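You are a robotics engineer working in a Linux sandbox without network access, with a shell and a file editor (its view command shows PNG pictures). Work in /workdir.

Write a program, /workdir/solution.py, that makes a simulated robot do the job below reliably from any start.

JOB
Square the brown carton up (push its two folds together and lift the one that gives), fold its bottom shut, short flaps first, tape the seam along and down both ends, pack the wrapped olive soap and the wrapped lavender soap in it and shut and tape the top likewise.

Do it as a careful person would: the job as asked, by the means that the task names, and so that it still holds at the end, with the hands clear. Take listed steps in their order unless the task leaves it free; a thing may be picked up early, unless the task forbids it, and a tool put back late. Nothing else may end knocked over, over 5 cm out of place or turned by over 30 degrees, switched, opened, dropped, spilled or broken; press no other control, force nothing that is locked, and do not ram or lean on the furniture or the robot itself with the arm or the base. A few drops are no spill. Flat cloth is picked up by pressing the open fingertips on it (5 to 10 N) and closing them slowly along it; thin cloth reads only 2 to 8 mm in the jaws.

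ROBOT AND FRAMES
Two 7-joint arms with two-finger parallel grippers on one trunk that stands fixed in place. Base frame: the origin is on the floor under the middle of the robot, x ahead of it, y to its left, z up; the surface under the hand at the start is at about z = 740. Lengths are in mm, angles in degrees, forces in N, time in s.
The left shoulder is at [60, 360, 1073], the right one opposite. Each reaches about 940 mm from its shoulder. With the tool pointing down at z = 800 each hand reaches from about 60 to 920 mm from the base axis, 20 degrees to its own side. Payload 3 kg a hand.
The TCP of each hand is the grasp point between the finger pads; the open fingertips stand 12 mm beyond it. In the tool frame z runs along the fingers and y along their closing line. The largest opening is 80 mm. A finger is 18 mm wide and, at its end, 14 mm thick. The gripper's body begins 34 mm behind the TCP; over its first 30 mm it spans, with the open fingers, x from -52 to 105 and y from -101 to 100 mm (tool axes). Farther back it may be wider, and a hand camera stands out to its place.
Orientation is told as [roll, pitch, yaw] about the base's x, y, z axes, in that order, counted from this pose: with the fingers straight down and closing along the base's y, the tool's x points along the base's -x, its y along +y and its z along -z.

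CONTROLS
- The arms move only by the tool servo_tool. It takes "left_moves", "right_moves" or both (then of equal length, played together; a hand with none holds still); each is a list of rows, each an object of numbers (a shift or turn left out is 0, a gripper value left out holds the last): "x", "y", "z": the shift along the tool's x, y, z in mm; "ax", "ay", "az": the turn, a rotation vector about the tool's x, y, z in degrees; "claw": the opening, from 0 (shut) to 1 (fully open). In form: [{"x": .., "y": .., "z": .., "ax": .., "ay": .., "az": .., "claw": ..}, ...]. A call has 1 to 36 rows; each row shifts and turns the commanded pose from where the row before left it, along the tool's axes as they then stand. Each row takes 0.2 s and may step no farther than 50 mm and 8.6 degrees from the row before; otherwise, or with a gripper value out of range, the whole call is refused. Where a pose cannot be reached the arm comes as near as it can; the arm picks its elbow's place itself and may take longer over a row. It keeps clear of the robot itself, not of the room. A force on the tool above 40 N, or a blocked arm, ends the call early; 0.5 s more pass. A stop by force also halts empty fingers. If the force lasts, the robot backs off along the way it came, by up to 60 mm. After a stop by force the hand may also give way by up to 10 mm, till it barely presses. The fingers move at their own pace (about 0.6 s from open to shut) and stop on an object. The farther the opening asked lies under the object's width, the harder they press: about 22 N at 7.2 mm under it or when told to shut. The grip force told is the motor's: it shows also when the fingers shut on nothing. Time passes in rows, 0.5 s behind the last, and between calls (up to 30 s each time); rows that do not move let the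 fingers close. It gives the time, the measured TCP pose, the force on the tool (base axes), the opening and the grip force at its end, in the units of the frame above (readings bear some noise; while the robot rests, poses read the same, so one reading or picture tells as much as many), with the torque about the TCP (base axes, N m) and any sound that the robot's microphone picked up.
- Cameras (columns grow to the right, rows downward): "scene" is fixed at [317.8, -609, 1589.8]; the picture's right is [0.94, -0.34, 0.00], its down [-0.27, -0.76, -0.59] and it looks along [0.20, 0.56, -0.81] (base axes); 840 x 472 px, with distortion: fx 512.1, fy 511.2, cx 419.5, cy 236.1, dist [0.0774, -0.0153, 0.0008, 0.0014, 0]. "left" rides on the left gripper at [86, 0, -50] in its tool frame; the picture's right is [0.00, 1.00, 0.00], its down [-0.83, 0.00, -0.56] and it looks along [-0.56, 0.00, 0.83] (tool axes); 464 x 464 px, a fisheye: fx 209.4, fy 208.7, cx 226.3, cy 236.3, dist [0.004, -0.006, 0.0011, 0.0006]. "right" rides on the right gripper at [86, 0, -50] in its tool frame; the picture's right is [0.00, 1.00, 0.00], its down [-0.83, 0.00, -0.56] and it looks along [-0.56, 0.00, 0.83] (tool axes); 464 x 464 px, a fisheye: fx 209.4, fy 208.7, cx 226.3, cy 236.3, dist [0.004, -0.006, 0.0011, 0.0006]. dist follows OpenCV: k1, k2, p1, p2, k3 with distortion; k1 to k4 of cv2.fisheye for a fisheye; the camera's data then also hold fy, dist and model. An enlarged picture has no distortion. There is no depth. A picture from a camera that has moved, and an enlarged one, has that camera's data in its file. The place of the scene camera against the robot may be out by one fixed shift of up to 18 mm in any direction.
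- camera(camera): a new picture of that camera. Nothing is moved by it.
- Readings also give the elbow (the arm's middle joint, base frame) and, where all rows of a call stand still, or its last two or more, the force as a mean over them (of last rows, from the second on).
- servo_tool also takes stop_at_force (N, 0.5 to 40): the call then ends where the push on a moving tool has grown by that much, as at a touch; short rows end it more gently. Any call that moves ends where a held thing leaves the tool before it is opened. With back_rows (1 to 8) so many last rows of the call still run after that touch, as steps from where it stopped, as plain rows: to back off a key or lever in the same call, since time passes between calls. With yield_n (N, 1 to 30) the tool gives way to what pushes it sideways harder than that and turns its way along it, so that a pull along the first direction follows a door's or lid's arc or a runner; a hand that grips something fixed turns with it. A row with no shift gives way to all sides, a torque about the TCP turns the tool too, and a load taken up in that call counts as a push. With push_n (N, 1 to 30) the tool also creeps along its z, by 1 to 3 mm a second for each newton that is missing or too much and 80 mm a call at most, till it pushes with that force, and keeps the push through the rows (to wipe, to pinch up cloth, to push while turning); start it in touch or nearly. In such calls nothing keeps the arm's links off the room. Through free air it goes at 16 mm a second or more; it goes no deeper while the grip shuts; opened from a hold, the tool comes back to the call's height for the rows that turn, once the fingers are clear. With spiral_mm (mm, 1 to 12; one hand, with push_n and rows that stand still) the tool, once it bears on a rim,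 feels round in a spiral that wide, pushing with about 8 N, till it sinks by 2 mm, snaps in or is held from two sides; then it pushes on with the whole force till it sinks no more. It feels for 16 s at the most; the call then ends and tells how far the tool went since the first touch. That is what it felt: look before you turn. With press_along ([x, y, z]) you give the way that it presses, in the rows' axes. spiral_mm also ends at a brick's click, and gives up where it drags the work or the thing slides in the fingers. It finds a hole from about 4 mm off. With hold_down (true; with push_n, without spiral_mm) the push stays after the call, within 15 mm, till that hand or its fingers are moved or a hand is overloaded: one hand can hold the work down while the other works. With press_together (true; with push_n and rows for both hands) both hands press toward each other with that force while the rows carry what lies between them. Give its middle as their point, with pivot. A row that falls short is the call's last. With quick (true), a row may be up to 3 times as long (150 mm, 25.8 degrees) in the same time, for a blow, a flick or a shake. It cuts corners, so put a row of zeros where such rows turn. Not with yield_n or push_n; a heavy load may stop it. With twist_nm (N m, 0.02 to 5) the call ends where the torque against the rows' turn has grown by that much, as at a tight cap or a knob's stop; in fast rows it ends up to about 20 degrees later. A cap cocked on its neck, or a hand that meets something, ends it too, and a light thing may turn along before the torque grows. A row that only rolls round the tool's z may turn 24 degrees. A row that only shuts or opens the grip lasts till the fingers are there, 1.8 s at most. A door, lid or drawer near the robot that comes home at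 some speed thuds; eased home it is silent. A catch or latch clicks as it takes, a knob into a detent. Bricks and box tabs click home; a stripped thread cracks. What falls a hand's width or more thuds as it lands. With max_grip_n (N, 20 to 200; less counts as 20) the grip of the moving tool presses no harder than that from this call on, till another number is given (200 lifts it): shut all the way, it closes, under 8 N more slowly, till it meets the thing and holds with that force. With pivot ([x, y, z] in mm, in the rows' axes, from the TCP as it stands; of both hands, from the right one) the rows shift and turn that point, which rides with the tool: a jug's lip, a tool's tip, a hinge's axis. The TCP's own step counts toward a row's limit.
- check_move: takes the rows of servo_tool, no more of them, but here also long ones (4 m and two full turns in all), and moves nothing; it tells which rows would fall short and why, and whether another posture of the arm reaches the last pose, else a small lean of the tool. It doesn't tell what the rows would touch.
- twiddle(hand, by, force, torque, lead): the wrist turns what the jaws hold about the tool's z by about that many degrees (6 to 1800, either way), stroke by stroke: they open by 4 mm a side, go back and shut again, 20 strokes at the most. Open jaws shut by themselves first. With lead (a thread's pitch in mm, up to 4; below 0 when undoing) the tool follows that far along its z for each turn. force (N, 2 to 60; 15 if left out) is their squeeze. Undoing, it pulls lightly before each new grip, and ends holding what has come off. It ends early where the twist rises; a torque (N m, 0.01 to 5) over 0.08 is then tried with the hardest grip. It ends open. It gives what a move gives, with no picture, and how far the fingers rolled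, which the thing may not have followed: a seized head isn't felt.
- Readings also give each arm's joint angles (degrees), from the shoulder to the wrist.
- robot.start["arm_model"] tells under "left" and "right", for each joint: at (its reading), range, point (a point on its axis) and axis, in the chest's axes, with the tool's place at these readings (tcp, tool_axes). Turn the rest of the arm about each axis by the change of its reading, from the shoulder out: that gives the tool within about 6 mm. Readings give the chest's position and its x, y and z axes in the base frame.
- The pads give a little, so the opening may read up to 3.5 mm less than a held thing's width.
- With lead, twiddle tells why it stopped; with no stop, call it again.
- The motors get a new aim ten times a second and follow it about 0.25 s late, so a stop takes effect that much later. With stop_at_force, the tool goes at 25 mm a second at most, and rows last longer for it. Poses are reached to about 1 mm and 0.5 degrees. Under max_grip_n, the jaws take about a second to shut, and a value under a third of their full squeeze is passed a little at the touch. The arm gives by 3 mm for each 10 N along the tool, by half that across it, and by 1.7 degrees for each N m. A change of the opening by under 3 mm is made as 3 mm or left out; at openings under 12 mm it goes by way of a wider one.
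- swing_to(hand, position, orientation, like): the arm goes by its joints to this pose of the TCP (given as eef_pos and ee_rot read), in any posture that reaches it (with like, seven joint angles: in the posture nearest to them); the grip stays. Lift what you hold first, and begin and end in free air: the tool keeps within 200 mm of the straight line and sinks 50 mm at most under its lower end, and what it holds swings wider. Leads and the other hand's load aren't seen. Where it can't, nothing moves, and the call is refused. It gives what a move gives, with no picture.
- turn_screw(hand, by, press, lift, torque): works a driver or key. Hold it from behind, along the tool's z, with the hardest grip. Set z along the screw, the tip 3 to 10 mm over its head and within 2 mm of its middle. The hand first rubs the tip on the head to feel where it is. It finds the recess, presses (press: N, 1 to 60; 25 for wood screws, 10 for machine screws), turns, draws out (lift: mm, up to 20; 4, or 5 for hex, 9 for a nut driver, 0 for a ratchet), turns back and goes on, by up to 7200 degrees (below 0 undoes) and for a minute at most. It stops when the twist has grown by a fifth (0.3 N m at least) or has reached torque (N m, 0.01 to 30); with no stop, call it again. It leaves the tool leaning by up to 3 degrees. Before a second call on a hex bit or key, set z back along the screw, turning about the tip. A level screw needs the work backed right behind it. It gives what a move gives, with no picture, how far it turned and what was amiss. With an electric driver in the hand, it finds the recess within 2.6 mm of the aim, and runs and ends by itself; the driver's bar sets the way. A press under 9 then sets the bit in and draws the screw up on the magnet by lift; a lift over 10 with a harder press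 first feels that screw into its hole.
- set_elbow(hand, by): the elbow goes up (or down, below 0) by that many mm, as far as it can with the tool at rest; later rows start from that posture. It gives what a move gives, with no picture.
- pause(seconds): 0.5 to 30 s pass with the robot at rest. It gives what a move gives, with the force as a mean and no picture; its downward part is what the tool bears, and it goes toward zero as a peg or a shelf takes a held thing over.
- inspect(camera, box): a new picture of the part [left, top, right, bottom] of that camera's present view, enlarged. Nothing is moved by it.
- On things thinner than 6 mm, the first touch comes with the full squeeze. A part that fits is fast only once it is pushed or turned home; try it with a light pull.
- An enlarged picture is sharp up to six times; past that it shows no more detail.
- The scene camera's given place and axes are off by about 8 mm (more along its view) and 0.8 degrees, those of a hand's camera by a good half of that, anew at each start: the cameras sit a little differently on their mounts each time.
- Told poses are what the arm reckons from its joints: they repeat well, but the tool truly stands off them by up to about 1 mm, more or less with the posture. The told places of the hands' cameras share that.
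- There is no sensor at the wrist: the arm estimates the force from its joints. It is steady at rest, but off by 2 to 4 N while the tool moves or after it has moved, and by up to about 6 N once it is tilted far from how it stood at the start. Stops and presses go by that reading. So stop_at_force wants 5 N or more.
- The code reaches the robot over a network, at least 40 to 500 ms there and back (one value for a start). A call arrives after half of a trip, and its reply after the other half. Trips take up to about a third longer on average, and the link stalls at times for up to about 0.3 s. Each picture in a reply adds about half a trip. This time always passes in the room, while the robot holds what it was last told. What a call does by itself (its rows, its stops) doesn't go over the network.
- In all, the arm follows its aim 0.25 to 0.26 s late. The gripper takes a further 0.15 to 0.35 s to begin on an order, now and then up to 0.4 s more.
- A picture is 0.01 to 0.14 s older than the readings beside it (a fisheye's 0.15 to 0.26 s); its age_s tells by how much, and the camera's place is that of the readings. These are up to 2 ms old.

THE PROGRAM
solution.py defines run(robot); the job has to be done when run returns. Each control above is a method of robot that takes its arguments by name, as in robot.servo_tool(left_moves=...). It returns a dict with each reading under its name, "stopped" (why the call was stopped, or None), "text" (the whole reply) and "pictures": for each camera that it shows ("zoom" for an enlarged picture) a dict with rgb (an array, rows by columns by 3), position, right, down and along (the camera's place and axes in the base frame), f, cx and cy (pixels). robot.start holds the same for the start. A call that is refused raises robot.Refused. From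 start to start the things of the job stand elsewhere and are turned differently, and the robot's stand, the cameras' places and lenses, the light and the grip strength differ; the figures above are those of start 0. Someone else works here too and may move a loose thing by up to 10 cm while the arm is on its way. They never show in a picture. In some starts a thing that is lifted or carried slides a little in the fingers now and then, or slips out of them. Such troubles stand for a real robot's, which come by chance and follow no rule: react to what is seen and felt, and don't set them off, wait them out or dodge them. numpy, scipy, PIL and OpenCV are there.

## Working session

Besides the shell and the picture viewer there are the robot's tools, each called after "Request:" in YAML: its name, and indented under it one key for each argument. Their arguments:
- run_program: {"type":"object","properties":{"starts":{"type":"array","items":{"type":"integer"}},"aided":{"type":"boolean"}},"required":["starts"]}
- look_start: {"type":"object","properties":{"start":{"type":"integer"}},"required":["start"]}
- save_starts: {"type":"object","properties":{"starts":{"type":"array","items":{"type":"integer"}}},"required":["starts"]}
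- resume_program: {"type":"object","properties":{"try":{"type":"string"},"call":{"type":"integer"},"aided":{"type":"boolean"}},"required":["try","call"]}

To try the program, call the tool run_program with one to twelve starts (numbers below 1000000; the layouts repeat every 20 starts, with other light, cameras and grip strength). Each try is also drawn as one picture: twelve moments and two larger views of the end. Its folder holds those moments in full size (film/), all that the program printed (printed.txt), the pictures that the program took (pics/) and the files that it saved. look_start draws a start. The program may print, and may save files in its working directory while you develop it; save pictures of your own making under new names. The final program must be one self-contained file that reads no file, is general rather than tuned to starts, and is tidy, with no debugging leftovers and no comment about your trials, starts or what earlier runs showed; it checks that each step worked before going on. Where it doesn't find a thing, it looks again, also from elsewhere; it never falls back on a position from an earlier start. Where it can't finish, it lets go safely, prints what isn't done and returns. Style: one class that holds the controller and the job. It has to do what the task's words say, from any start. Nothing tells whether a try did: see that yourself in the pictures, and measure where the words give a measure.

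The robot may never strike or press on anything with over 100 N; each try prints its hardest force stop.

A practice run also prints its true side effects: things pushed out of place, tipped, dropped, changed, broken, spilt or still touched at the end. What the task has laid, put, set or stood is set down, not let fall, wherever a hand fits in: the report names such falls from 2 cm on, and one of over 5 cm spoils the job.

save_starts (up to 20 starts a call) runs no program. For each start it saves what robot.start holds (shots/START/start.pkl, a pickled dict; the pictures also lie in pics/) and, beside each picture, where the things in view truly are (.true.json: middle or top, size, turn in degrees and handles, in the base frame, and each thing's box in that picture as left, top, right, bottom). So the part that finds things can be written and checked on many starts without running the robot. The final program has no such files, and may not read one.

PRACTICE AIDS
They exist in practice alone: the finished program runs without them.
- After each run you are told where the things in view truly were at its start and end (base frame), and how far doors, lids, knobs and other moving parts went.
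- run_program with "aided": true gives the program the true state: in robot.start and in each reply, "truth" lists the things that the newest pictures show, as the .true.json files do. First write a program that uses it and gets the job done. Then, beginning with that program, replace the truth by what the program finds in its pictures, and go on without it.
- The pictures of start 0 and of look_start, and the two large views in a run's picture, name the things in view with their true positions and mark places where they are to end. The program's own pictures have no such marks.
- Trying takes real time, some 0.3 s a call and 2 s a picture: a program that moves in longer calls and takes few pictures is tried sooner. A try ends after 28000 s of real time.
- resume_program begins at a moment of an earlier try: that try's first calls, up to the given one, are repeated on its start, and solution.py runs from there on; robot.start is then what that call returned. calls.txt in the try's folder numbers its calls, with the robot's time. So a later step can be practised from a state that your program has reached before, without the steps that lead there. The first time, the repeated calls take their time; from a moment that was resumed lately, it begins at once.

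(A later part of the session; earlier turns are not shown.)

View /workdir/tmp/a.jpg

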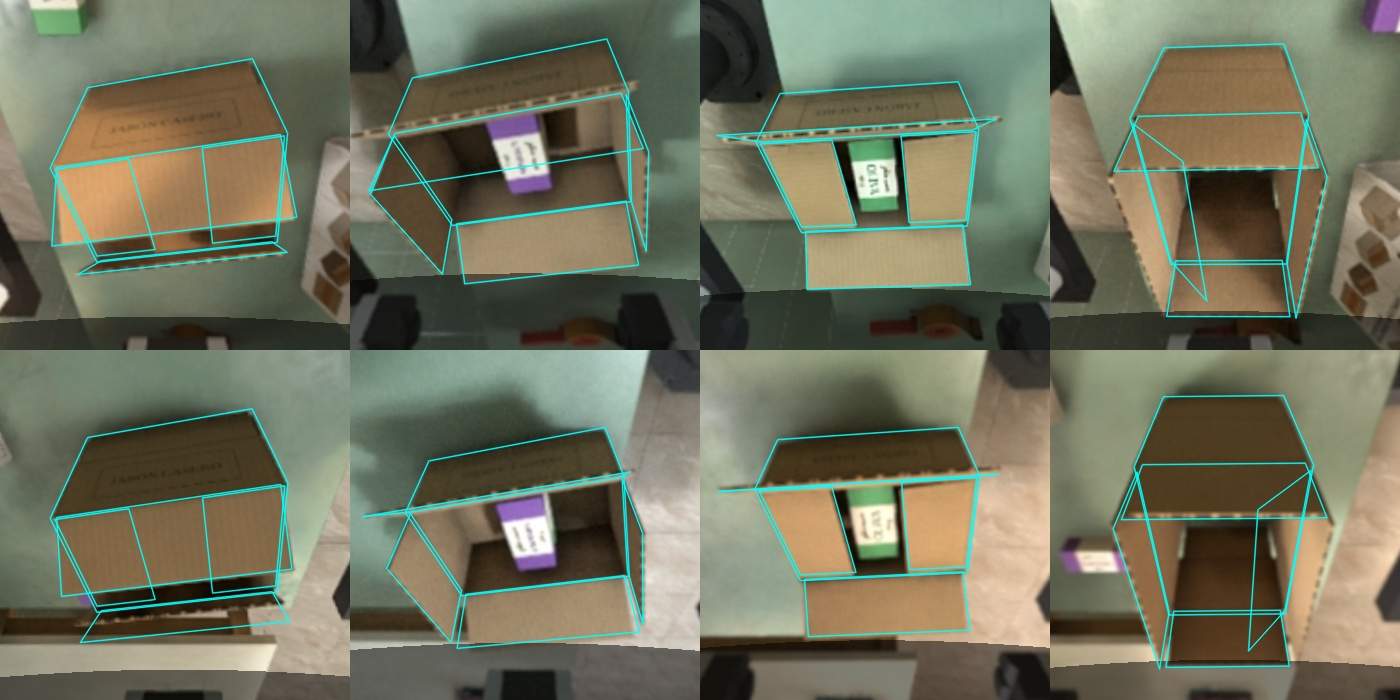

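```bash
cd /workdir && wc -l src/*.py && cat src/e_shut.py
```

```text
  258 src/a_head.py
  341 src/b_ctl.py
  186 src/c_survey.py
  139 src/d_square.py
  178 src/e_shut.py
  297 src/f_tape.py
   65 src/g_pack.py
   57 src/z_tail.py
 1521 total
    # ---- turning the carton ----

    def fit_standing(self, views):
        """The standing carton's place, the angles of its flaps and its skew, and how well these fit."""
        found = vec(*self.carton, 0)
        for _ in range(2):
            states = itertools.product((-42, 0, 46, 85), (-42, 0, 46, 85), (0, 90))
            found, grade = self.fit(views, ['card', 'roll'], lambda p: standing_shape(p, self.rim, *p[3:]),
                                    [(*found[:3], *flaps, found[-1]) for flaps in states], (12, 12, 5, -10, -10, 0, 6))
        return found, grade

    def see_standing(self):
        """Find the standing carton anew."""
        for _ in range(3):
            found, grade = self.fit_standing(self.watch(self.carton, self.rim))
            dbg_standing(self, found, grade)  #D
            if grade > 0.7:
                self.carton, self.long_flaps, self.short_flaps, self.skew = found[:3], found[3:5], *found[5:]
                return
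            self.rise()
            for patch in self.patches(self.overview(2), ['card', 'roll'], self.rim, bridge=4)[:1]:
                x, y, yaw = long_axis(patch)[0]
                self.carton = vec(x, y, self.carton[2] + wrap(yaw - self.carton[2], 180))
        raise RuntimeError('the carton does not stand as it should')

    def pinch(self, middle, half, yaw, roll, tilt=0):
        """The carton between the left fingertips, which are its pivot, and the open right ones, which roll it."""
        turn = rot(Z, yaw)
        return (tip(middle + turn @ Y * half, turn @ leaning('left', 55), (-9, 0, 12)),
                tip(middle - turn @ Y * half, turn @ rot(X, -tilt) @ level(roll), (9 * min(tilt, 1), 0, 12)))

    def take_carton(self, middle, half, yaw, roll, tilt=0):
        """Bring the hands down on both sides of the carton and press it between them."""
        self.go('right', (middle + (0, -160 - half, 210), level(-90 if roll > -120 else roll)), opening=80)
        self.jaws(0, 'left')
        self.both([self.pinch(middle + Z * 140, half + 85, yaw, roll), self.pinch(middle, half + 20, yaw, roll, tilt)])
        loose = self.squeeze()
        self.both([self.pinch(middle, half - 4.5, yaw, roll, tilt)], step=4, loaded=True)
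        dbg(self, f'pinched {loose:.1f} {self.squeeze():.1f}')  #D
        self.need(self.squeeze() > loose + 3, 'the carton is not between the hands')

    def leave_carton(self, middle, half, yaw, roll, tilt=0):
        """Set the pressed carton down and take the hands away."""
        self.both([self.pinch(middle + Z * height, half - 4.5, yaw, roll, tilt) for height in (35, 0)],
                  step=6, loaded=True)
        dbg(self, 'down')  #D
        self.both([self.pinch(middle, half + 20, yaw, roll, tilt)], step=5, loaded=True)
        self.both([self.pinch(middle + Z * 75, half + 85, yaw, min(roll, 30)),
                   self.pinch(middle + Z * 230, half + 130, yaw, -90)])

    def stand_on_top(self):
        """A quarter turn that brings the bottom flaps up."""
        yaw = wrap(self.tube[2] + 90)
        middle = placed(self.tube, (END_WALL / 2 * cos(self.tube[3]), 0, 88))
        self.take_carton(middle, HALF_LENGTH, yaw, -25)
        self.both([self.pinch(middle + Z * 80, HALF_LENGTH - 4.5, yaw, roll) for roll in (-25, 20, 65)],
                  step=10, loaded=True)
        self.leave_carton(vec(*middle[:2], TABLE + FLAP + HEIGHT / 2), HALF_LENGTH, yaw, 65)
        self.carton = vec(*placed((*middle[:2], yaw), (-10, 0, 0))[:2], yaw - 90)
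        self.see_standing()

    def off_spot(self):
        return np.linalg.norm(self.carton[:2] - self.spot[:2]) > 45 or abs(self.carton[2] - self.spot[2]) > 16

    def steer(self):
        """Take the carton by a long flap and slide it round till it stands on the work spot, its seam along x."""
        start = vec(*self.carton[:2], wrap(self.carton[2] + 45, 180) - 45)

        def by_flap(place, height=0):
            return placed(place, (0, HALF_WIDTH - 2, FLAP - 15 + height), self.rim), down(place[2])

        self.go('right', self.shifted('right', 0, -150, 0))
        self.go('left', by_flap(start, 80), opening=45)
        self.go('left', by_flap(start), step=15)
        self.jaws(0, 'left')
        dbg(self, f"flap held {self.width('left')}")  #D
        self.need(self.width('left') > 1.5, 'the fingers miss the flap')
        self.go('left', *[by_flap(place) for place in np.linspace(start, self.spot, 16)[1:]], step=15, loaded=True)
        self.let_go('left', 40, 80)
        self.carton = self.spot.copy()
        self.see_standing()
        self.need(not self.off_spot(), 'the carton is not on the work spot')

    def regain(self):
        """Find the standing carton, and put it back on the work spot if it has strayed."""
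        self.see_standing()
        self.carton[2] = wrap(self.carton[2], 180)
        if self.off_spot():
            start, goal = (placed(place, (0, 0, 5 - HEIGHT / 2), self.rim) for place in (self.carton, self.spot))
            self.take_carton(start, HALF_WIDTH, self.carton[2], 0, 18)
            self.both([self.pinch(start + Z * 35, HALF_WIDTH - 4.5, self.carton[2], 0, 18)], step=6, loaded=True)
            self.leave_carton(goal - Z, HALF_WIDTH, self.spot[2], 0, 18)
            self.carton = self.spot.copy()
            self.see_standing()

    # ---- folding the flaps ----

    def at(self, along, across, height):
        """A point over the standing carton: along its seam, to the left of it, above its rim."""
        return placed(self.carton, (along, across, height), self.rim)

    def mirrored(self, across, height, lean, along=0):
        return [tip(self.at(side * along, side * across, height), rot(Z, self.carton[2]) @ leaning(hand, lean))
                for hand, side in HANDS.items()]

    def spread_long_flaps(self):
        """Bend the long flaps outward, so that a hand fits between them, and draw the walls square by them."""
        shear = 75 * sin(self.skew)

        def pushing(angle, along):
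            return self.mirrored(66 + 46 * sin(angle), 46 * cos(angle) + 4 * sin(angle), 20, along)

        square = -2 * np.sign(shear)
        self.both([self.mirrored(50, 120, 20, shear)], opening=0)
        self.both([self.mirrored(50, 46, 20, shear)], step=15)
        self.both([pushing(angle, np.interp(angle, (15, 60), (shear, square))) for angle in np.linspace(0, 85, 15)],
                  step=8, loaded=True)
        dbg(self, 'spread')  #D
        self.both([pushing(angle, square) for angle in (70, 50, 25)] + [self.mirrored(90, 130, 20)],
                  step=12, loaded=True)
        self.see_standing()
        self.need(self.long_flaps.max() < -22, 'the long flaps do not stay open')

    def fold_short_flaps(self):
        """Stroke both short flaps in at once, so far past flat that they spring back to flat.

        Each hand works with its inner finger and holds against the other: the carton slides easily.
        """
        def fingers(out, height):
            return [tip(self.at(side * out, 0, height), rot(Z, self.carton[2]) @ rot(Y, side * 10) @ leaning(hand, 0),
                        (0, -54, 12)) for hand, side in HANDS.items()]

        def stroking(angle):
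            radius = 62 - angle * 0.26
            return fingers(111.5 - radius * sin(angle) + 2 * cos(angle), radius * cos(angle) + 2 * sin(angle) - 4)

        self.both([fingers(135, 130), fingers(130, 60)], opening=80)
        dbg_q(self, 'q')  #D
        self.both([stroking(angle) for angle in range(0, 91, 10)] + [fingers(72, -36)], step=7, loaded=True)
        dbg(self, 'stroked')  #D
        self.both([fingers(90, -36)], step=4, loaded=True)
        dbg(self, 'creased')  #D
        self.both([fingers(72, -36), fingers(72, 25), fingers(90, 130)], step=12, loaded=True)
        self.see_standing()
        self.need(self.short_flaps > 45, 'the short flaps do not fold in')

    def fold_long_flaps(self):
        """Push both long flaps up from outside and down flat; they go down only if the short ones lie flat.

        The fingers lean out farther than the flaps, or they would lift the carton by the flaps' edges.
        A flap that is in already is pressed down from the first, to hold the carton against the other hand.
        """
        def pushing(angle):
            radius = 44 - angle / 40
            return self.mirrored(76 - radius * sin(angle) + 6 * cos(angle), radius * cos(angle) + 4 * sin(angle),
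                                 max(50 - angle / 2, 25))

        folding = [self.mirrored(165, 130, 50), self.mirrored(160, 42, 50), *map(pushing, range(0, 91, 6))]
        holding = [self.mirrored(70, 130, 25), self.mirrored(60, 60, 25)] + [self.mirrored(38, 1, 25)] * 16
        is_in = self.long_flaps > 20
        way = [[held[k] if is_in[k] else pushed[k] for k in range(2)] for pushed, held in zip(folding, holding)]
        self.both(way[:2], opening=0)
        if is_in.any():
            self.both([[way[2 if is_in[k] else 1][k] for k in range(2)]], step=4, loaded=True)
        self.both(way[2:] + [self.mirrored(34, height, 25) for height in (3, 1.5, 0)], step=7, loaded=True)
        dbg(self, 'long')  #D
        self.both([pushing(angle) for angle in (80, 65, 50)] + [self.mirrored(100, 130, 25)], step=12, loaded=True)
        self.see_standing()
        self.need(self.long_flaps.min() > 30 and self.long_flaps.mean() > 37, 'the long flaps do not fold in')

    def fold_flaps(self):
        def start_again():
            self.regain()
            if self.long_flaps.max() < -22:
                self.fold_short_flaps()

        self.persist(self.fold_short_flaps, self.regain)
        self.persist(self.fold_long_flaps, start_again)
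```

```bash
cd /workdir && cat src/a_head.py
```

```text
"""Square up a flat carton, shut and tape its bottom, pack two soaps, shut and tape its top.

Lengths are in mm, angles in degrees, forces in N. A pose is a pair (position, rotation matrix).
A thing's place is (x, y, yaw). The hand cameras do all the seeing.
"""
import contextlib
import functools
import itertools
import math
import re

import cv2
import numpy as np
from scipy.optimize import least_squares, minimize
from scipy.spatial.transform import Rotation

X, Y, Z = np.eye(3)
TOOL_DOWN = np.diag([-1.0, 1.0, -1.0])
HANDS = {'left': 1, 'right': -1}
SHOULDERS = {'left': (60, 360), 'right': (60, -360)}
TABLE = 740.0
FINGERTIP = (0, 0, 12)

# The carton: outer half length and half width, crease to crease height, length of a flap.
HALF_LENGTH, HALF_WIDTH, HEIGHT, FLAP = 113.0, 78.0, 101.0, 76.0
END_WALL = 150.0
SOAP = (120.0, 52.0, 40.0)
# Width and height of a soap lying flat and on its edge, and the benefit of the doubt that each is given.
SOAP_LIES = ((SOAP[1], SOAP[2], 0.03), (SOAP[2], SOAP[1], 0.0))
# In the tape gun's frame: where it is held, and the middle of its roller. The hand leans back over the
# handle: that lengthens the pads' bite on it and leaves the gun next to no room to droop.
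GUN_GRIP, GUN_ROLLER, GUN_LEAN = (-40.0, -17.0, 30.0), (141.3, -50.3, 26.0), 17.0
# Roll and pitch of a fallen gun: on either side, leaning on something, or on its edge in one of three ways.
GUN_LIES = ((0, 0), (180, 0), (0, 40), (180, 40), (90, -7), (-90, -21), (-90, 49))

# Colours as (log red/green, log blue/green), counted from those of the table top.
COLOURS = {'table': (0.0, 0.0), 'grey': (0.15, 0.14), 'floor': (0.26, 0.04), 'card': (0.34, -0.18),
           'olive': (-0.37, -0.26), 'lavender': (0.49, 0.69), 'red': (1.05, -0.04), 'roll': (0.58, -0.6)}
CELL = 4.0
MAP_X, MAP_Y = np.arange(120, 1000, CELL), np.arange(-950, 750, CELL)


def vec(*values):
    return np.array(values, float)


def unit(v):
    return np.asarray(v, float) / np.linalg.norm(v)


def rot(axis, degrees):
    return Rotation.from_rotvec(unit(axis) * math.radians(degrees)).as_matrix()


def sin(degrees):
    return math.sin(math.radians(degrees))


def cos(degrees):
    return math.cos(math.radians(degrees))


def wrap(angle, period=360):
    return (angle + period / 2) % period - period / 2


def heading(v):
    return math.degrees(math.atan2(v[1], v[0]))


def angle_between(a, b):
    return math.degrees(Rotation.from_matrix(a.T @ b).magnitude())


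def axes(z, x):
    """The rotation with this z axis and an x axis as near as can be to the one given."""
    z = unit(z)
    x = unit(x - np.dot(x, z) * z)
    return np.column_stack([x, np.cross(z, x), z])


def down(yaw):
    return rot(Z, yaw) @ TOOL_DOWN


def wrist_yaw(hand, rotation):
    """The yaw of a hand whose fingers point down, counted within the turn that its wrist can make."""
    return wrap(heading(-rotation[:, 0]) + 60 * HANDS[hand]) - 60 * HANDS[hand]


def leaning(hand, degrees):
    """Fingers closing along x, the camera on the hand's own side, the wrist leaning out to that side."""
    return rot(X, -HANDS[hand] * degrees) @ down(-90 * HANDS[hand])


def level(roll):
    """Fingers pointing to the robot's left, the camera rolled by this much from the top toward the front."""
    return rot(Y, roll) @ axes(Y, Z)


def raised(pose, height):
    return pose[0] + Z * height, pose[1]


def tip(point, rotation, offset=FINGERTIP):
    """The pose that puts this point of the tool on that point of the room."""
    return point - rotation @ vec(*offset), rotation


def stretched(hand, point, rotation, offset=FINGERTIP):
    """The same, with the wrist leaning back toward the shoulder as far as the reach asks."""
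    out = vec(*point[:2] - SHOULDERS[hand], 0)
    return tip(point, rot(np.cross(out, Z), np.clip((np.linalg.norm(out) - 760) / 3.5, 0, 20)) @ rotation, offset)


def overhead(hand, point, height):
    """The point at this height over the table that is nearest to being over the one given, and within easy reach."""
    out = point[:2] - SHOULDERS[hand]
    return vec(*SHOULDERS[hand] + unit(out) * np.clip(np.linalg.norm(out), 300, 720), TABLE + height)


def placed(place, points, z=TABLE):
    """Points given in a thing's own frame, in the base frame."""
    c, s = cos(place[2]), sin(place[2])
    return np.asarray(points, float) @ vec((c, s, 0), (-s, c, 0), (0, 0, 1)) + vec(place[0], place[1], z)


def block(xs, ys, zs):
    return vec(*itertools.product(xs, ys, zs))


def disc(x, y, radius, zs):
    return vec(*((x + radius * cos(a), y + radius * sin(a), z) for a in range(0, 360, 15) for z in zs))


def flat_shape(place):
    """The flat carton about its middle; x runs from the fold of the lower layer to the one that lifts."""
    return [placed(place, block((-186, 186), (-51, 51), (1, 10))),
            placed(place, block((-182, 182), (-126, 126), (2, 11)))]


def tube_shape(place):
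    """The carton lying on a long wall, about that wall's middle; place[3] is the end walls' angle."""
    x, z = END_WALL * cos(place[3]), 6 + END_WALL * sin(place[3])
    corners = ((-HALF_LENGTH, 0), (HALF_LENGTH, 0), (x - HALF_LENGTH, z), (x + HALF_LENGTH, z))
    return [placed(place, [(a, y, b) for a, b in corners for y in (-125, 125)])]


def standing_shape(place, rim, left=90, right=90, short=90, skew=0):
    """The standing carton, x along its seam.

    The angles tell how far its upper flaps are folded in, and how far its end walls stand askew.
    """
    parts = [block((-HALF_LENGTH, HALF_LENGTH), (-HALF_WIDTH, HALF_WIDTH), (TABLE - rim, 1))]
    short = min(short, 90)
    for side, long in ((1, min(left, 90)), (-1, min(right, 90))):
        parts.append(vec(*((x, side * (HALF_WIDTH - 1 - r * sin(long)), r * cos(long))
                           for x in (-107, 107) for r in (0, FLAP))))
        parts.append(vec(*((side * (HALF_LENGTH - 1 - r * sin(short)), y, r * cos(short) - 4)
                           for y in (-72, 72) for r in (0, FLAP))))
    shear = vec((1, 0, 0), (sin(skew), cos(skew), 0), (0, 0, 1))
    return [placed(place, part @ shear, rim) for part in parts]


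def soap_shape(place, width=SOAP[1], height=SOAP[2], foot=TABLE):
    """The band of a soap's wrapper and its two coloured ends."""
    return [placed(place, block(span, (-width / 2, width / 2), (0, height)), foot)
            for span in ((-31, 31), (-SOAP[0] / 2, -31), (31, SOAP[0] / 2))]


@functools.cache
def gun_parts():
    """In the tape gun's frame: its side plate, roll, hub and handle, and the tape on its way to the roller."""
    plate = vec(*((u, v, 0) for u, v in ((-39, -35), (-39, 22), (66, 23), (152, -45), (145, -61))))
    tape = vec(*((u, v, z) for u, v in ((82, 35), (131, -56)) for z in (2, 50)))
    handle = block((-153, -27), (-28, -6), (12, 46))
    return [plate, disc(36, 10, 52.5, (2, 50)), disc(36, 10, 30, (50, 57)), handle, tape]


def gun_pose(place, roll=0, pitch=0):
    """The pose of a gun that touches the table, rolled about its handle and with the handle raised by these angles."""
    turn = rot(Z, place[2]) @ rot(Y, pitch) @ rot(X, roll)
    return vec(*place[:2], TABLE - (np.vstack(gun_parts()) @ turn[2]).min()), turn


def gun_shape(place):
    origin, turn = gun_pose(place, *place[3:])
    return [origin + part @ turn.T for part in gun_parts()]


def pixels(view, points):
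    """Where points of the room fall in a fisheye picture."""
    local = (np.asarray(points, float) - view['position']) @ view['axes']
    r = np.hypot(local[..., 0], local[..., 1]) + 1e-9
    t = np.arctan2(r, local[..., 2])
    k = view['dist']
    gain = t * (1 + t ** 2 * (k[0] + t ** 2 * (k[1] + t ** 2 * (k[2] + t ** 2 * k[3])))) / r
    return local[..., :2] * gain[..., None] * view['focal'] + view['centre']


def sample(view, points, layer):
    """A layer of the picture at a grid of points, and which of them the picture shows."""
    uv = pixels(view, points).astype(np.float32)
    shown = (np.linalg.norm(uv - view['centre'], axis=-1) < 218) & (uv[..., 1] < view['centre'][1] + 52)
    return cv2.remap(view[layer], uv[..., 0], uv[..., 1], cv2.INTER_LINEAR), shown


def likeness(chroma, names):
    """From -1 to 1: how much nearer each pixel is to one of these colours than to any other."""
    gaps = {name: np.linalg.norm(chroma - vec(*colour), axis=-1) for name, colour in COLOURS.items()}
    own = np.min([gaps[name] for name in names], axis=0)
    other = np.min([gap for name, gap in gaps.items() if name not in names], axis=0)
    return np.clip((other - own) / 0.15, -1, 1)


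def map_points(z):
    return np.stack(np.broadcast_arrays(MAP_X[:, None], MAP_Y[None, :], float(z)), axis=-1)


def cells(points):
    """Points of the room as (column, row) of the table's map."""
    points = np.asarray(points, float)
    return np.rint(np.stack([points[..., 1] - MAP_Y[0], points[..., 0] - MAP_X[0]], -1) / CELL).astype(np.int32)


def footprint(parts):
    """The cells of the map that these convex parts cover."""
    mask = np.zeros((len(MAP_X), len(MAP_Y)), np.uint8)
    for part in parts:
        cv2.fillConvexPoly(mask, cv2.convexHull(cells(part)), 1)
    return mask


def depth(mask):
    """How far each cell lies within a mask; below zero outside it."""
    return CELL * (cv2.distanceTransform(mask, cv2.DIST_L2, 5) - cv2.distanceTransform(1 - mask, cv2.DIST_L2, 5))


def room(field, place, xs, ys):
    """The least value of a map over a rectangle in a thing's own frame."""
    grid = np.stack(np.meshgrid(np.linspace(*xs, 12), np.linspace(*ys, 12), [0]), -1).reshape(-1, 3)
    column, row = cells(placed(place, grid)).T
    return field[row.clip(0, len(MAP_X) - 1), column.clip(0, len(MAP_Y) - 1)].min()


def blobs(mask):
    """The connected patches of a mask over the map, largest first, each as an array of (x, y)."""
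    count, labels, stats, _ = cv2.connectedComponentsWithStats(mask.astype(np.uint8))
    order = sorted(range(1, count), key=lambda k: -stats[k, cv2.CC_STAT_AREA])[:6]
    return [np.argwhere(labels == k) * CELL + (MAP_X[0], MAP_Y[0]) for k in order]


def long_axis(points):
    """The place of the smallest rectangle round these points, its length and its width."""
    (x, y), (a, b), turn = cv2.minAreaRect(points.astype(np.float32))
    return vec(x, y, turn if a > b else turn + 90), max(a, b), min(a, b)
```

```bash
cd /workdir && cat src/b_ctl.py
```

```text
class Packer:
    """Drives the two arms and does the job; a step that fails raises RuntimeError, a lost thing LookupError."""

    def __init__(self, robot):
        self.robot = robot
        self.state = dict(robot.start)
        self.aim = {hand: self.pose(hand) for hand in HANDS}
        self.heard = []
        self.mount = {hand: np.zeros(6) for hand in HANDS}
        self.table_colour = {}
        self.ground = self.fixtures = self.obstacles = self.spot = self.sweep = None
        self.carton = self.tube = self.gun = self.gun_home = None
        self.soaps = {}
        self.rim = TABLE + FLAP + HEIGHT
        self.long_flaps = np.zeros(2)
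        self.short_flaps = self.skew = self.gun_slip = 0.0

    # ---- moving ----

    def call(self, control, **arguments):
        reply = getattr(self.robot, control)(**arguments)
        self.state.update(reply)
        for line in reply['text'].splitlines():
            if 'heard' in line:
                self.heard += re.findall(r'\b(?:rip|snap)\b', line)
        dbg_reply(self, control, reply)  #D
        return reply

    def pose(self, hand):
        turn = Rotation.from_euler('xyz', self.state[hand + '_ee_rot'], degrees=True).as_matrix()
        return vec(*self.state[hand + '_eef_pos']), turn @ TOOL_DOWN

    def force(self, hand):
        return vec(*self.state[hand + '_wrist_force'])

    def squeeze(self):
        """How hard the hands press on what lies between them."""
        return (self.force('left')[1] - self.force('right')[1]) / 2

    def width(self, hand):
        return self.state[hand + '_width']

    def grips(self, hand):
        """Whether the hand is shut on something thicker than card."""
        return self.width(hand) > 10 and self.state[hand + '_grip_force'] > 10

    def move(self, left=None, right=None, step=35, loaded=False, opening=None, again=True, **options):
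        """Take one hand or both through lists of poses; tells whether they got through unstopped.

        The arms give under load, so a loaded move goes on from the last aim and not from the measured pose.
        A jolt may trip the force limit, so after such a stop the rest of the way is tried once more, slowly.
        """
        ways = {hand: way for hand, way in (('left', left), ('right', right)) if way}
        if not loaded:
            self.aim.update({hand: self.pose(hand) for hand in ways})
        tracks = {hand: [self.aim[hand]] for hand in ways}
        for goals in zip(*ways.values()):
            legs = [(track, *track[-1], *goal) for track, goal in zip(tracks.values(), goals)]
            count = max(math.ceil(max(np.linalg.norm(q - p) / step, angle_between(a, b) / 7, 1))
                        for _, p, a, q, b in legs)
            for track, p, a, q, b in legs:
                turn = Rotation.from_matrix(a.T @ b).as_rotvec()
                track += [(p + (q - p) * k / count, a @ Rotation.from_rotvec(turn * k / count).as_matrix())
                          for k in range(1, count + 1)]
        for first in range(0, len(next(iter(tracks.values()))) - 1, 36):
            parts = {hand: track[first:first + 37] for hand, track in tracks.items()}
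            moves = {hand + '_moves': self.rows(part, opening) for hand, part in parts.items()}
            reply = self.call('servo_tool', **moves, **options)
            if reply['stopped'] or 'out of reach' in reply['text']:
                self.aim.update({hand: self.pose(hand) for hand in ways})
                jolt = re.search(r'row (\d+).*passed its limit', reply['stopped'] or '')
                if not jolt or not again or 'stop_at_force' in options:
                    return False
                rest = {hand: track[first + int(jolt[1]) - 1:] for hand, track in tracks.items()}
                return self.move(**rest, step=min(step, 6), opening=opening, again=False, **options)
            self.aim.update({hand: part[-1] for hand, part in parts.items()})
        return True

    @staticmethod
    def rows(track, opening):
        rows = []
        for (p, a), (q, b) in zip(track, track[1:]):
            steps = (*a.T @ (q - p), *Rotation.from_matrix(a.T @ b).as_rotvec(degrees=True))
            rows.append(dict(zip(('x', 'y', 'z', 'ax', 'ay', 'az'), map(float, steps))))
            if opening is not None:
                rows[-1]['claw'] = opening / 80
        return rows

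    def go(self, hand, *way, **options):
        self.need(self.move(**{hand: way}, **options), f'the {hand} hand does not get through')

    def both(self, pairs, **options):
        self.need(self.move(*zip(*pairs), **options), 'the hands do not get through')

    def glide(self, hand, pose, **options):
        """Move a hand whose fingers point down, turning it the way round that its wrist allows."""
        position, rotation = self.pose(hand)
        yaw = (wrist_yaw(hand, rotation) + wrist_yaw(hand, pose[1])) / 2
        return self.move(**{hand: [((position + pose[0]) / 2, down(yaw)), pose]}, **options)

    def swing(self, hand, pose, elbow_out=0):
        """Go through free air by the joints, into the posture with the elbow up, or that many degrees out."""
        side, bearing = HANDS[hand], heading(pose[0][:2] - SHOULDERS[hand])
        like = [-side * bearing - elbow_out, 15, elbow_out, 120, 0, 55, side * (wrist_yaw(hand, pose[1]) - bearing)]
        angles = Rotation.from_matrix(pose[1] @ TOOL_DOWN).as_euler('xyz', degrees=True)
        for _ in range(2):
            try:
                return not self.call('swing_to', hand=hand, position=pose[0].tolist(), orientation=angles.tolist(),
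                                     like=like)['stopped']
            except self.robot.Refused:
                print('   REFUSED', hand, pose[0], str(__import__('sys').exc_info()[1])[:200]); dbg_q(self, 'q')  #D
                if not self.glide(hand, pose):
                    return False
        return True

    def feel(self, hand, *way, force, **options):
        """Move a hand till it meets something; tells whether it did."""
        through = self.move(**{hand: way}, stop_at_force=force, **options)
        self.need(through or self.state['stopped'], f'the {hand} hand cannot reach')
        return not through

    def shifted(self, hand, *shift):
        position, rotation = self.pose(hand)
        return position + vec(*shift), rotation

    def lifted(self, hand, z):
        """A hand's pose taken straight up or down to this height."""
        return self.shifted(hand, 0, 0, z - self.pose(hand)[0][2])

    def jaws(self, opening, *hands):
        self.call('servo_tool', **{hand + '_moves': [{'claw': opening / 80}, {}, {}] for hand in hands})

    @staticmethod
    def need(condition, trouble):
        if not condition:
            raise RuntimeError(trouble)

    # ---- seeing ----

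    def look(self, *hands):
        """A view from each of these hands' cameras, taken at rest."""
        self.call('pause', seconds=0.5)
        return [self.view(hand, self.call('camera', camera=hand)['pictures'][hand]) for hand in hands]

    def view(self, hand, picture):
        smooth = cv2.GaussianBlur(picture['rgb'].astype(np.float32), (0, 0), 0.7) + 2
        chroma = np.log(smooth[..., ::2] / smooth[..., 1:2])
        if hand not in self.table_colour:
            middle = chroma[40:280, 80:390].reshape(-1, 2)
            colour = np.median(middle[middle[:, 0] < -0.06], axis=0)
            for _ in range(4):
                colour = np.median(middle[np.linalg.norm(middle - colour, axis=1) < 0.1], axis=0)
            self.table_colour[hand] = colour
        told = np.column_stack([picture['right'], picture['down'], picture['along']])
        view = {'hand': hand, 'told': (vec(*picture['position']), Rotation.from_matrix(told).as_matrix()),
                'focal': vec(picture['f'], picture['fy']), 'centre': vec(picture['cx'], picture['cy']),
                'dist': vec(*picture['dist']), 'chroma': chroma - self.table_colour[hand],
                'grey': cv2.cvtColor(picture['rgb'], cv2.COLOR_RGB2GRAY)}
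        return self.mounted(view, self.mount[hand])

    @staticmethod
    def mounted(view, error):
        """The view with its camera shifted and turned on its mount by this much."""
        position, told = view['told']
        turn = Rotation.from_rotvec(np.radians(error[3:])).as_matrix()
        return dict(view, position=position + told @ error[:3], axes=told @ turn)

    def calibrate(self, views):
        """Find how each camera sits on its mount: rays to the same detail in two views must meet."""
        sift, found = cv2.SIFT_create(1500, contrastThreshold=0.02, enable_precise_upscale=True), []
        for view in views:
            mask = np.zeros_like(view['grey'])
            cv2.circle(mask, tuple(int(c) for c in view['centre']), 210, 255, -1)
            mask[int(view['centre'][1]) + 50:] = 0
            points, marks = sift.detectAndCompute(view['grey'], mask)
            flat = (vec(*(point.pt for point in points)) - view['centre']) / view['focal']
            flat = cv2.fisheye.undistortPoints(flat[:, None], np.eye(3), view['dist'])[:, 0]
            rays = np.column_stack([flat, np.ones(len(flat))])
            found.append((rays / np.linalg.norm(rays, axis=1, keepdims=True), marks))
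        pairs = []
        for i, j in itertools.combinations(range(len(views)), 2):
            good = [(a.queryIdx, a.trainIdx) for a, b in cv2.BFMatcher().knnMatch(found[i][1], found[j][1], k=2)
                    if a.distance < 0.75 * b.distance]
            if good:
                pairs.append((i, j, found[i][0][[a for a, _ in good]], found[j][0][[b for _, b in good]]))

        def misses(errors):
            cameras = [self.mounted(view, errors[:6] if view['hand'] == 'left' else errors[6:]) for view in views]
            result = []
            for i, j, first, second in pairs:
                a, b = first @ cameras[i]['axes'].T, second @ cameras[j]['axes'].T
                base = unit(cameras[j]['position'] - cameras[i]['position'])
                across_a, across_b = np.cross(base, a), np.cross(base, b)
                result.append(210 * np.sum(across_a * b, 1) / np.sqrt(np.sum(across_a ** 2 + across_b ** 2, 1)))
            return np.concatenate(result)

        errors, spread = np.zeros(12), np.tile([4, 4, 4, 0.4, 0.4, 0.4], 2)
        for limit in (7, 1.5, 0.8):
            keep = np.abs(misses(errors)) < limit
            errors = least_squares(lambda e: np.concatenate([misses(e)[keep], 0.5 * e / spread]), errors,
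                                   loss='soft_l1', f_scale=0.3, x_scale=spread).x
        print('calib', keep.sum(), len(keep), np.std(misses(errors)[keep]).round(2), errors.round(2).tolist())  #D
        self.need(keep.sum() > 40, 'the cameras see too little detail to be calibrated')
        self.mount = {'left': errors[:6], 'right': errors[6:]}
        return [self.mounted(view, self.mount[view['hand']]) for view in views]

    @staticmethod
    def fit(views, colours, shape, guess, steps, plain=0):
        """Move a shape (convex parts, the first few plain ones of other colours) till it best covers these colours.

        It starts from the guess, or from the best of several. Gives the shape's parameters and a grade up to 1:
        the share of it that has the colour, less that of its surround.
        """
        guesses, steps, frames = np.atleast_2d(vec(*guess)), vec(*steps), []
        corners = np.vstack([part for guess in guesses for part in shape(guess)])
        middle = (corners.min(0) + corners.max(0)) / 2
        radius = np.linalg.norm(corners - middle, axis=1).max() + 3 * steps[0]
        for view in views:
            facing = axes(middle - view['position'], view['axes'][:, 0])
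            focal = 170 * np.linalg.norm(middle - view['position']) / radius
            grid = (np.arange(400) - 200) / focal
            rays = np.stack(np.broadcast_arrays(grid[None, :], grid[:, None], 1.0), -1) @ facing.T
            chroma, shown = sample(view, view['position'] + rays, 'chroma')
            frames.append((view['position'], facing, focal, (likeness(chroma, colours) * shown).astype(np.float32)))

        def outlines(values):
            parts = shape(values)
            for position, facing, focal, weight in frames:
                mask = np.zeros(weight.shape, np.uint8)
                for k in np.argsort([-np.linalg.norm(part.mean(0) - position) for part in parts]):
                    local = (parts[k] - position) @ facing
                    uv = np.rint(16 * (local[:, :2] / np.maximum(local[:, 2:], 10) * focal + 200)).astype(np.int32)
                    cv2.fillConvexPoly(mask, cv2.convexHull(uv), int(k >= plain), shift=4)
                yield mask, weight

        def cost(values):
            return -sum(float(weight[mask > 0].sum()) for mask, weight in outlines(values))

        guess = min(guesses, key=cost)
        for scale in (1, 0.4, 0.15):
            simplex = np.vstack([guess, guess + np.diag(steps * scale)])
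            guess = minimize(cost, guess, method='Nelder-Mead',
                             options={'initial_simplex': simplex, 'xatol': 0.1, 'fatol': 1e9}).x
        inside, around = [], []
        for mask, weight in outlines(guess):
            inside.append(weight[(mask > 0) & (weight != 0)] > 0)
            around.append(weight[(cv2.dilate(mask, np.ones((21, 21))) > cv2.dilate(mask, np.ones((7, 7))))] > 0)
        inside, around = np.concatenate(inside), np.concatenate(around)
        return guess, inside.mean() - around.mean() if len(inside) > 500 else 0.0

    @staticmethod
    def plan(views, colours, z):
        """For each cell of the map, at height z: how many views show these colours there, and how many see it."""
        hits = seen = 0
        for view in views:
            chroma, shown = sample(view, map_points(z), 'chroma')
            hits, seen = hits + (shown & (likeness(chroma, colours) > 0)), seen + shown
        return hits, seen

    def patches(self, views, colours, z, bridge=1):
        """The patches that have these colours at height z in most of the views that see them."""
        hits, seen = self.plan(views, colours, z)
        mask = cv2.morphologyEx((hits > 0.6 * seen).astype(np.uint8), cv2.MORPH_OPEN, np.ones((2, 2)))
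        return blobs(cv2.morphologyEx(mask, cv2.MORPH_CLOSE, np.ones((bridge, bridge))))

    def find_flat(self, views):
        """The flat carton's place; the slots between its upper flaps tell its two folds apart."""
        for patch in self.patches(views, ['card'], TABLE + 10, bridge=4)[:2]:
            guess, length, width = long_axis(patch)
            if length < 250 or width < 150:
                continue
            place, grade = self.fit(views, ['card'], flat_shape, guess, (12, 12, 5))
            if grade > 0.7:
                strip = np.stack(np.meshgrid(np.arange(-60, 61), np.r_[-115:-60, 60:115], [10]), -1)[:, :, 0]
                shade = 0
                for view in views:
                    grey, shown = sample(view, placed(place, strip), 'grey')
                    shade = shade + (grey * shown).sum(0) / np.maximum(shown.sum(0), 1) * shown.all(1).mean()
                return place + vec(0, 0, 0 if shade[15:36].min() < shade[85:106].min() else 180)
        return None

    def find_soap(self, views, name, yaw=-60, foot=TABLE):
        """A soap's place, its yaw counted nearest to the one given, and the height that it lies with.

        It is easily hidden, so the one view that shows it best decides.
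        """
        fits = []
        for view in views:
            ends = [end.mean(0) for end in self.patches([view], [name], foot + 30)[:4] if len(end) > 12]
            for (a, b), (width, height, bonus) in itertools.product(itertools.combinations(ends, 2), SOAP_LIES):
                if 70 < np.linalg.norm(a - b) < 115:
                    shape = functools.partial(soap_shape, width=width, height=height, foot=foot)
                    place, grade = self.fit([view], [name], shape, (*(a + b) / 2, heading(a - b)), (6, 6, 6), plain=1)
                    distance = np.linalg.norm(vec(*place[:2], foot) - view['position'])
                    if grade > 0.5:
                        fits.append((grade + bonus - distance / 1000, height, place))
        if not fits:
            return None
        _, height, place = max(fits, key=lambda f: f[0])
        return vec(*place[:2], yaw + wrap(place[2] - yaw, 180), height)

    def find_gun(self, views):
        """The place of the tape gun, if it lies flat and hub up."""
        for patch in self.patches(views, ['roll', 'red'], TABLE + 40, bridge=5)[:3]:
            gaps = np.linalg.norm(patch[:, None] - patch[::3], axis=2)
            roll = patch[(gaps < 52).sum(1).argmax()]
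            handle = max(patch - roll, key=np.linalg.norm)
            if np.linalg.norm(handle) > 100 and roll[1] < 150:
                yaw = heading(-handle) - 8
                guess = (*placed((*roll, yaw), (-36, -10, 0))[:2], yaw)
                place, grade = self.fit(views, ['roll', 'red'], lambda p: gun_shape(p)[1:], guess, (8, 8, 5))
                if 0.5 < grade < 0.8: print('  gun grade', round(grade, 2))  #D
                if grade > 0.72:
                    return vec(*place[:2], wrap(place[2]))
        return None

    def spot_gun(self, views):
        """Roughly where the tape gun is, however it lies: where most of its colours are on the bare table."""
        carton = depth(footprint(standing_shape(self.carton, self.rim)))
        within = (self.ground > -40) & (self.fixtures > 0) & (carton < -15)
        votes = 0
        for height in range(20, 121, 20):
            hits, seen = self.plan(views, ['roll', 'red'], TABLE + height)
            votes = votes + (within & (hits > 1) & (hits > 0.45 * seen))
        votes = cv2.GaussianBlur(votes.astype(np.float32), (0, 0), 45 / CELL)
        row, column = np.unravel_index(votes.argmax(), votes.shape)
        print('spot gun', MAP_X[row], MAP_Y[column], votes.max())  #D
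        return vec(MAP_X[row], MAP_Y[column], TABLE) if votes.max() > 0.3 else None

    def find_fallen_gun(self, views, near):
        """The tape gun's place, roll and pitch, whichever way it has come to lie or lean near this point."""
        def best(guesses):
            return self.fit(views, ['roll', 'red'], gun_shape, guesses, (15, 15, 8, 12, 8), plain=1)

        def around(lie):
            return [(*(near - gun_pose((0, 0, yaw), *lie)[1] @ (25, 0, 26))[:2] + shift, yaw, *lie)
                    for yaw in range(0, 360, 15) for shift in itertools.product((-35, 0, 35), repeat=2)]

        place, grade = best([best(around(lie))[0] for lie in GUN_LIES])
        print('  fallen', place, round(grade, 2))  #D
        return place if grade > 0.4 else None
```

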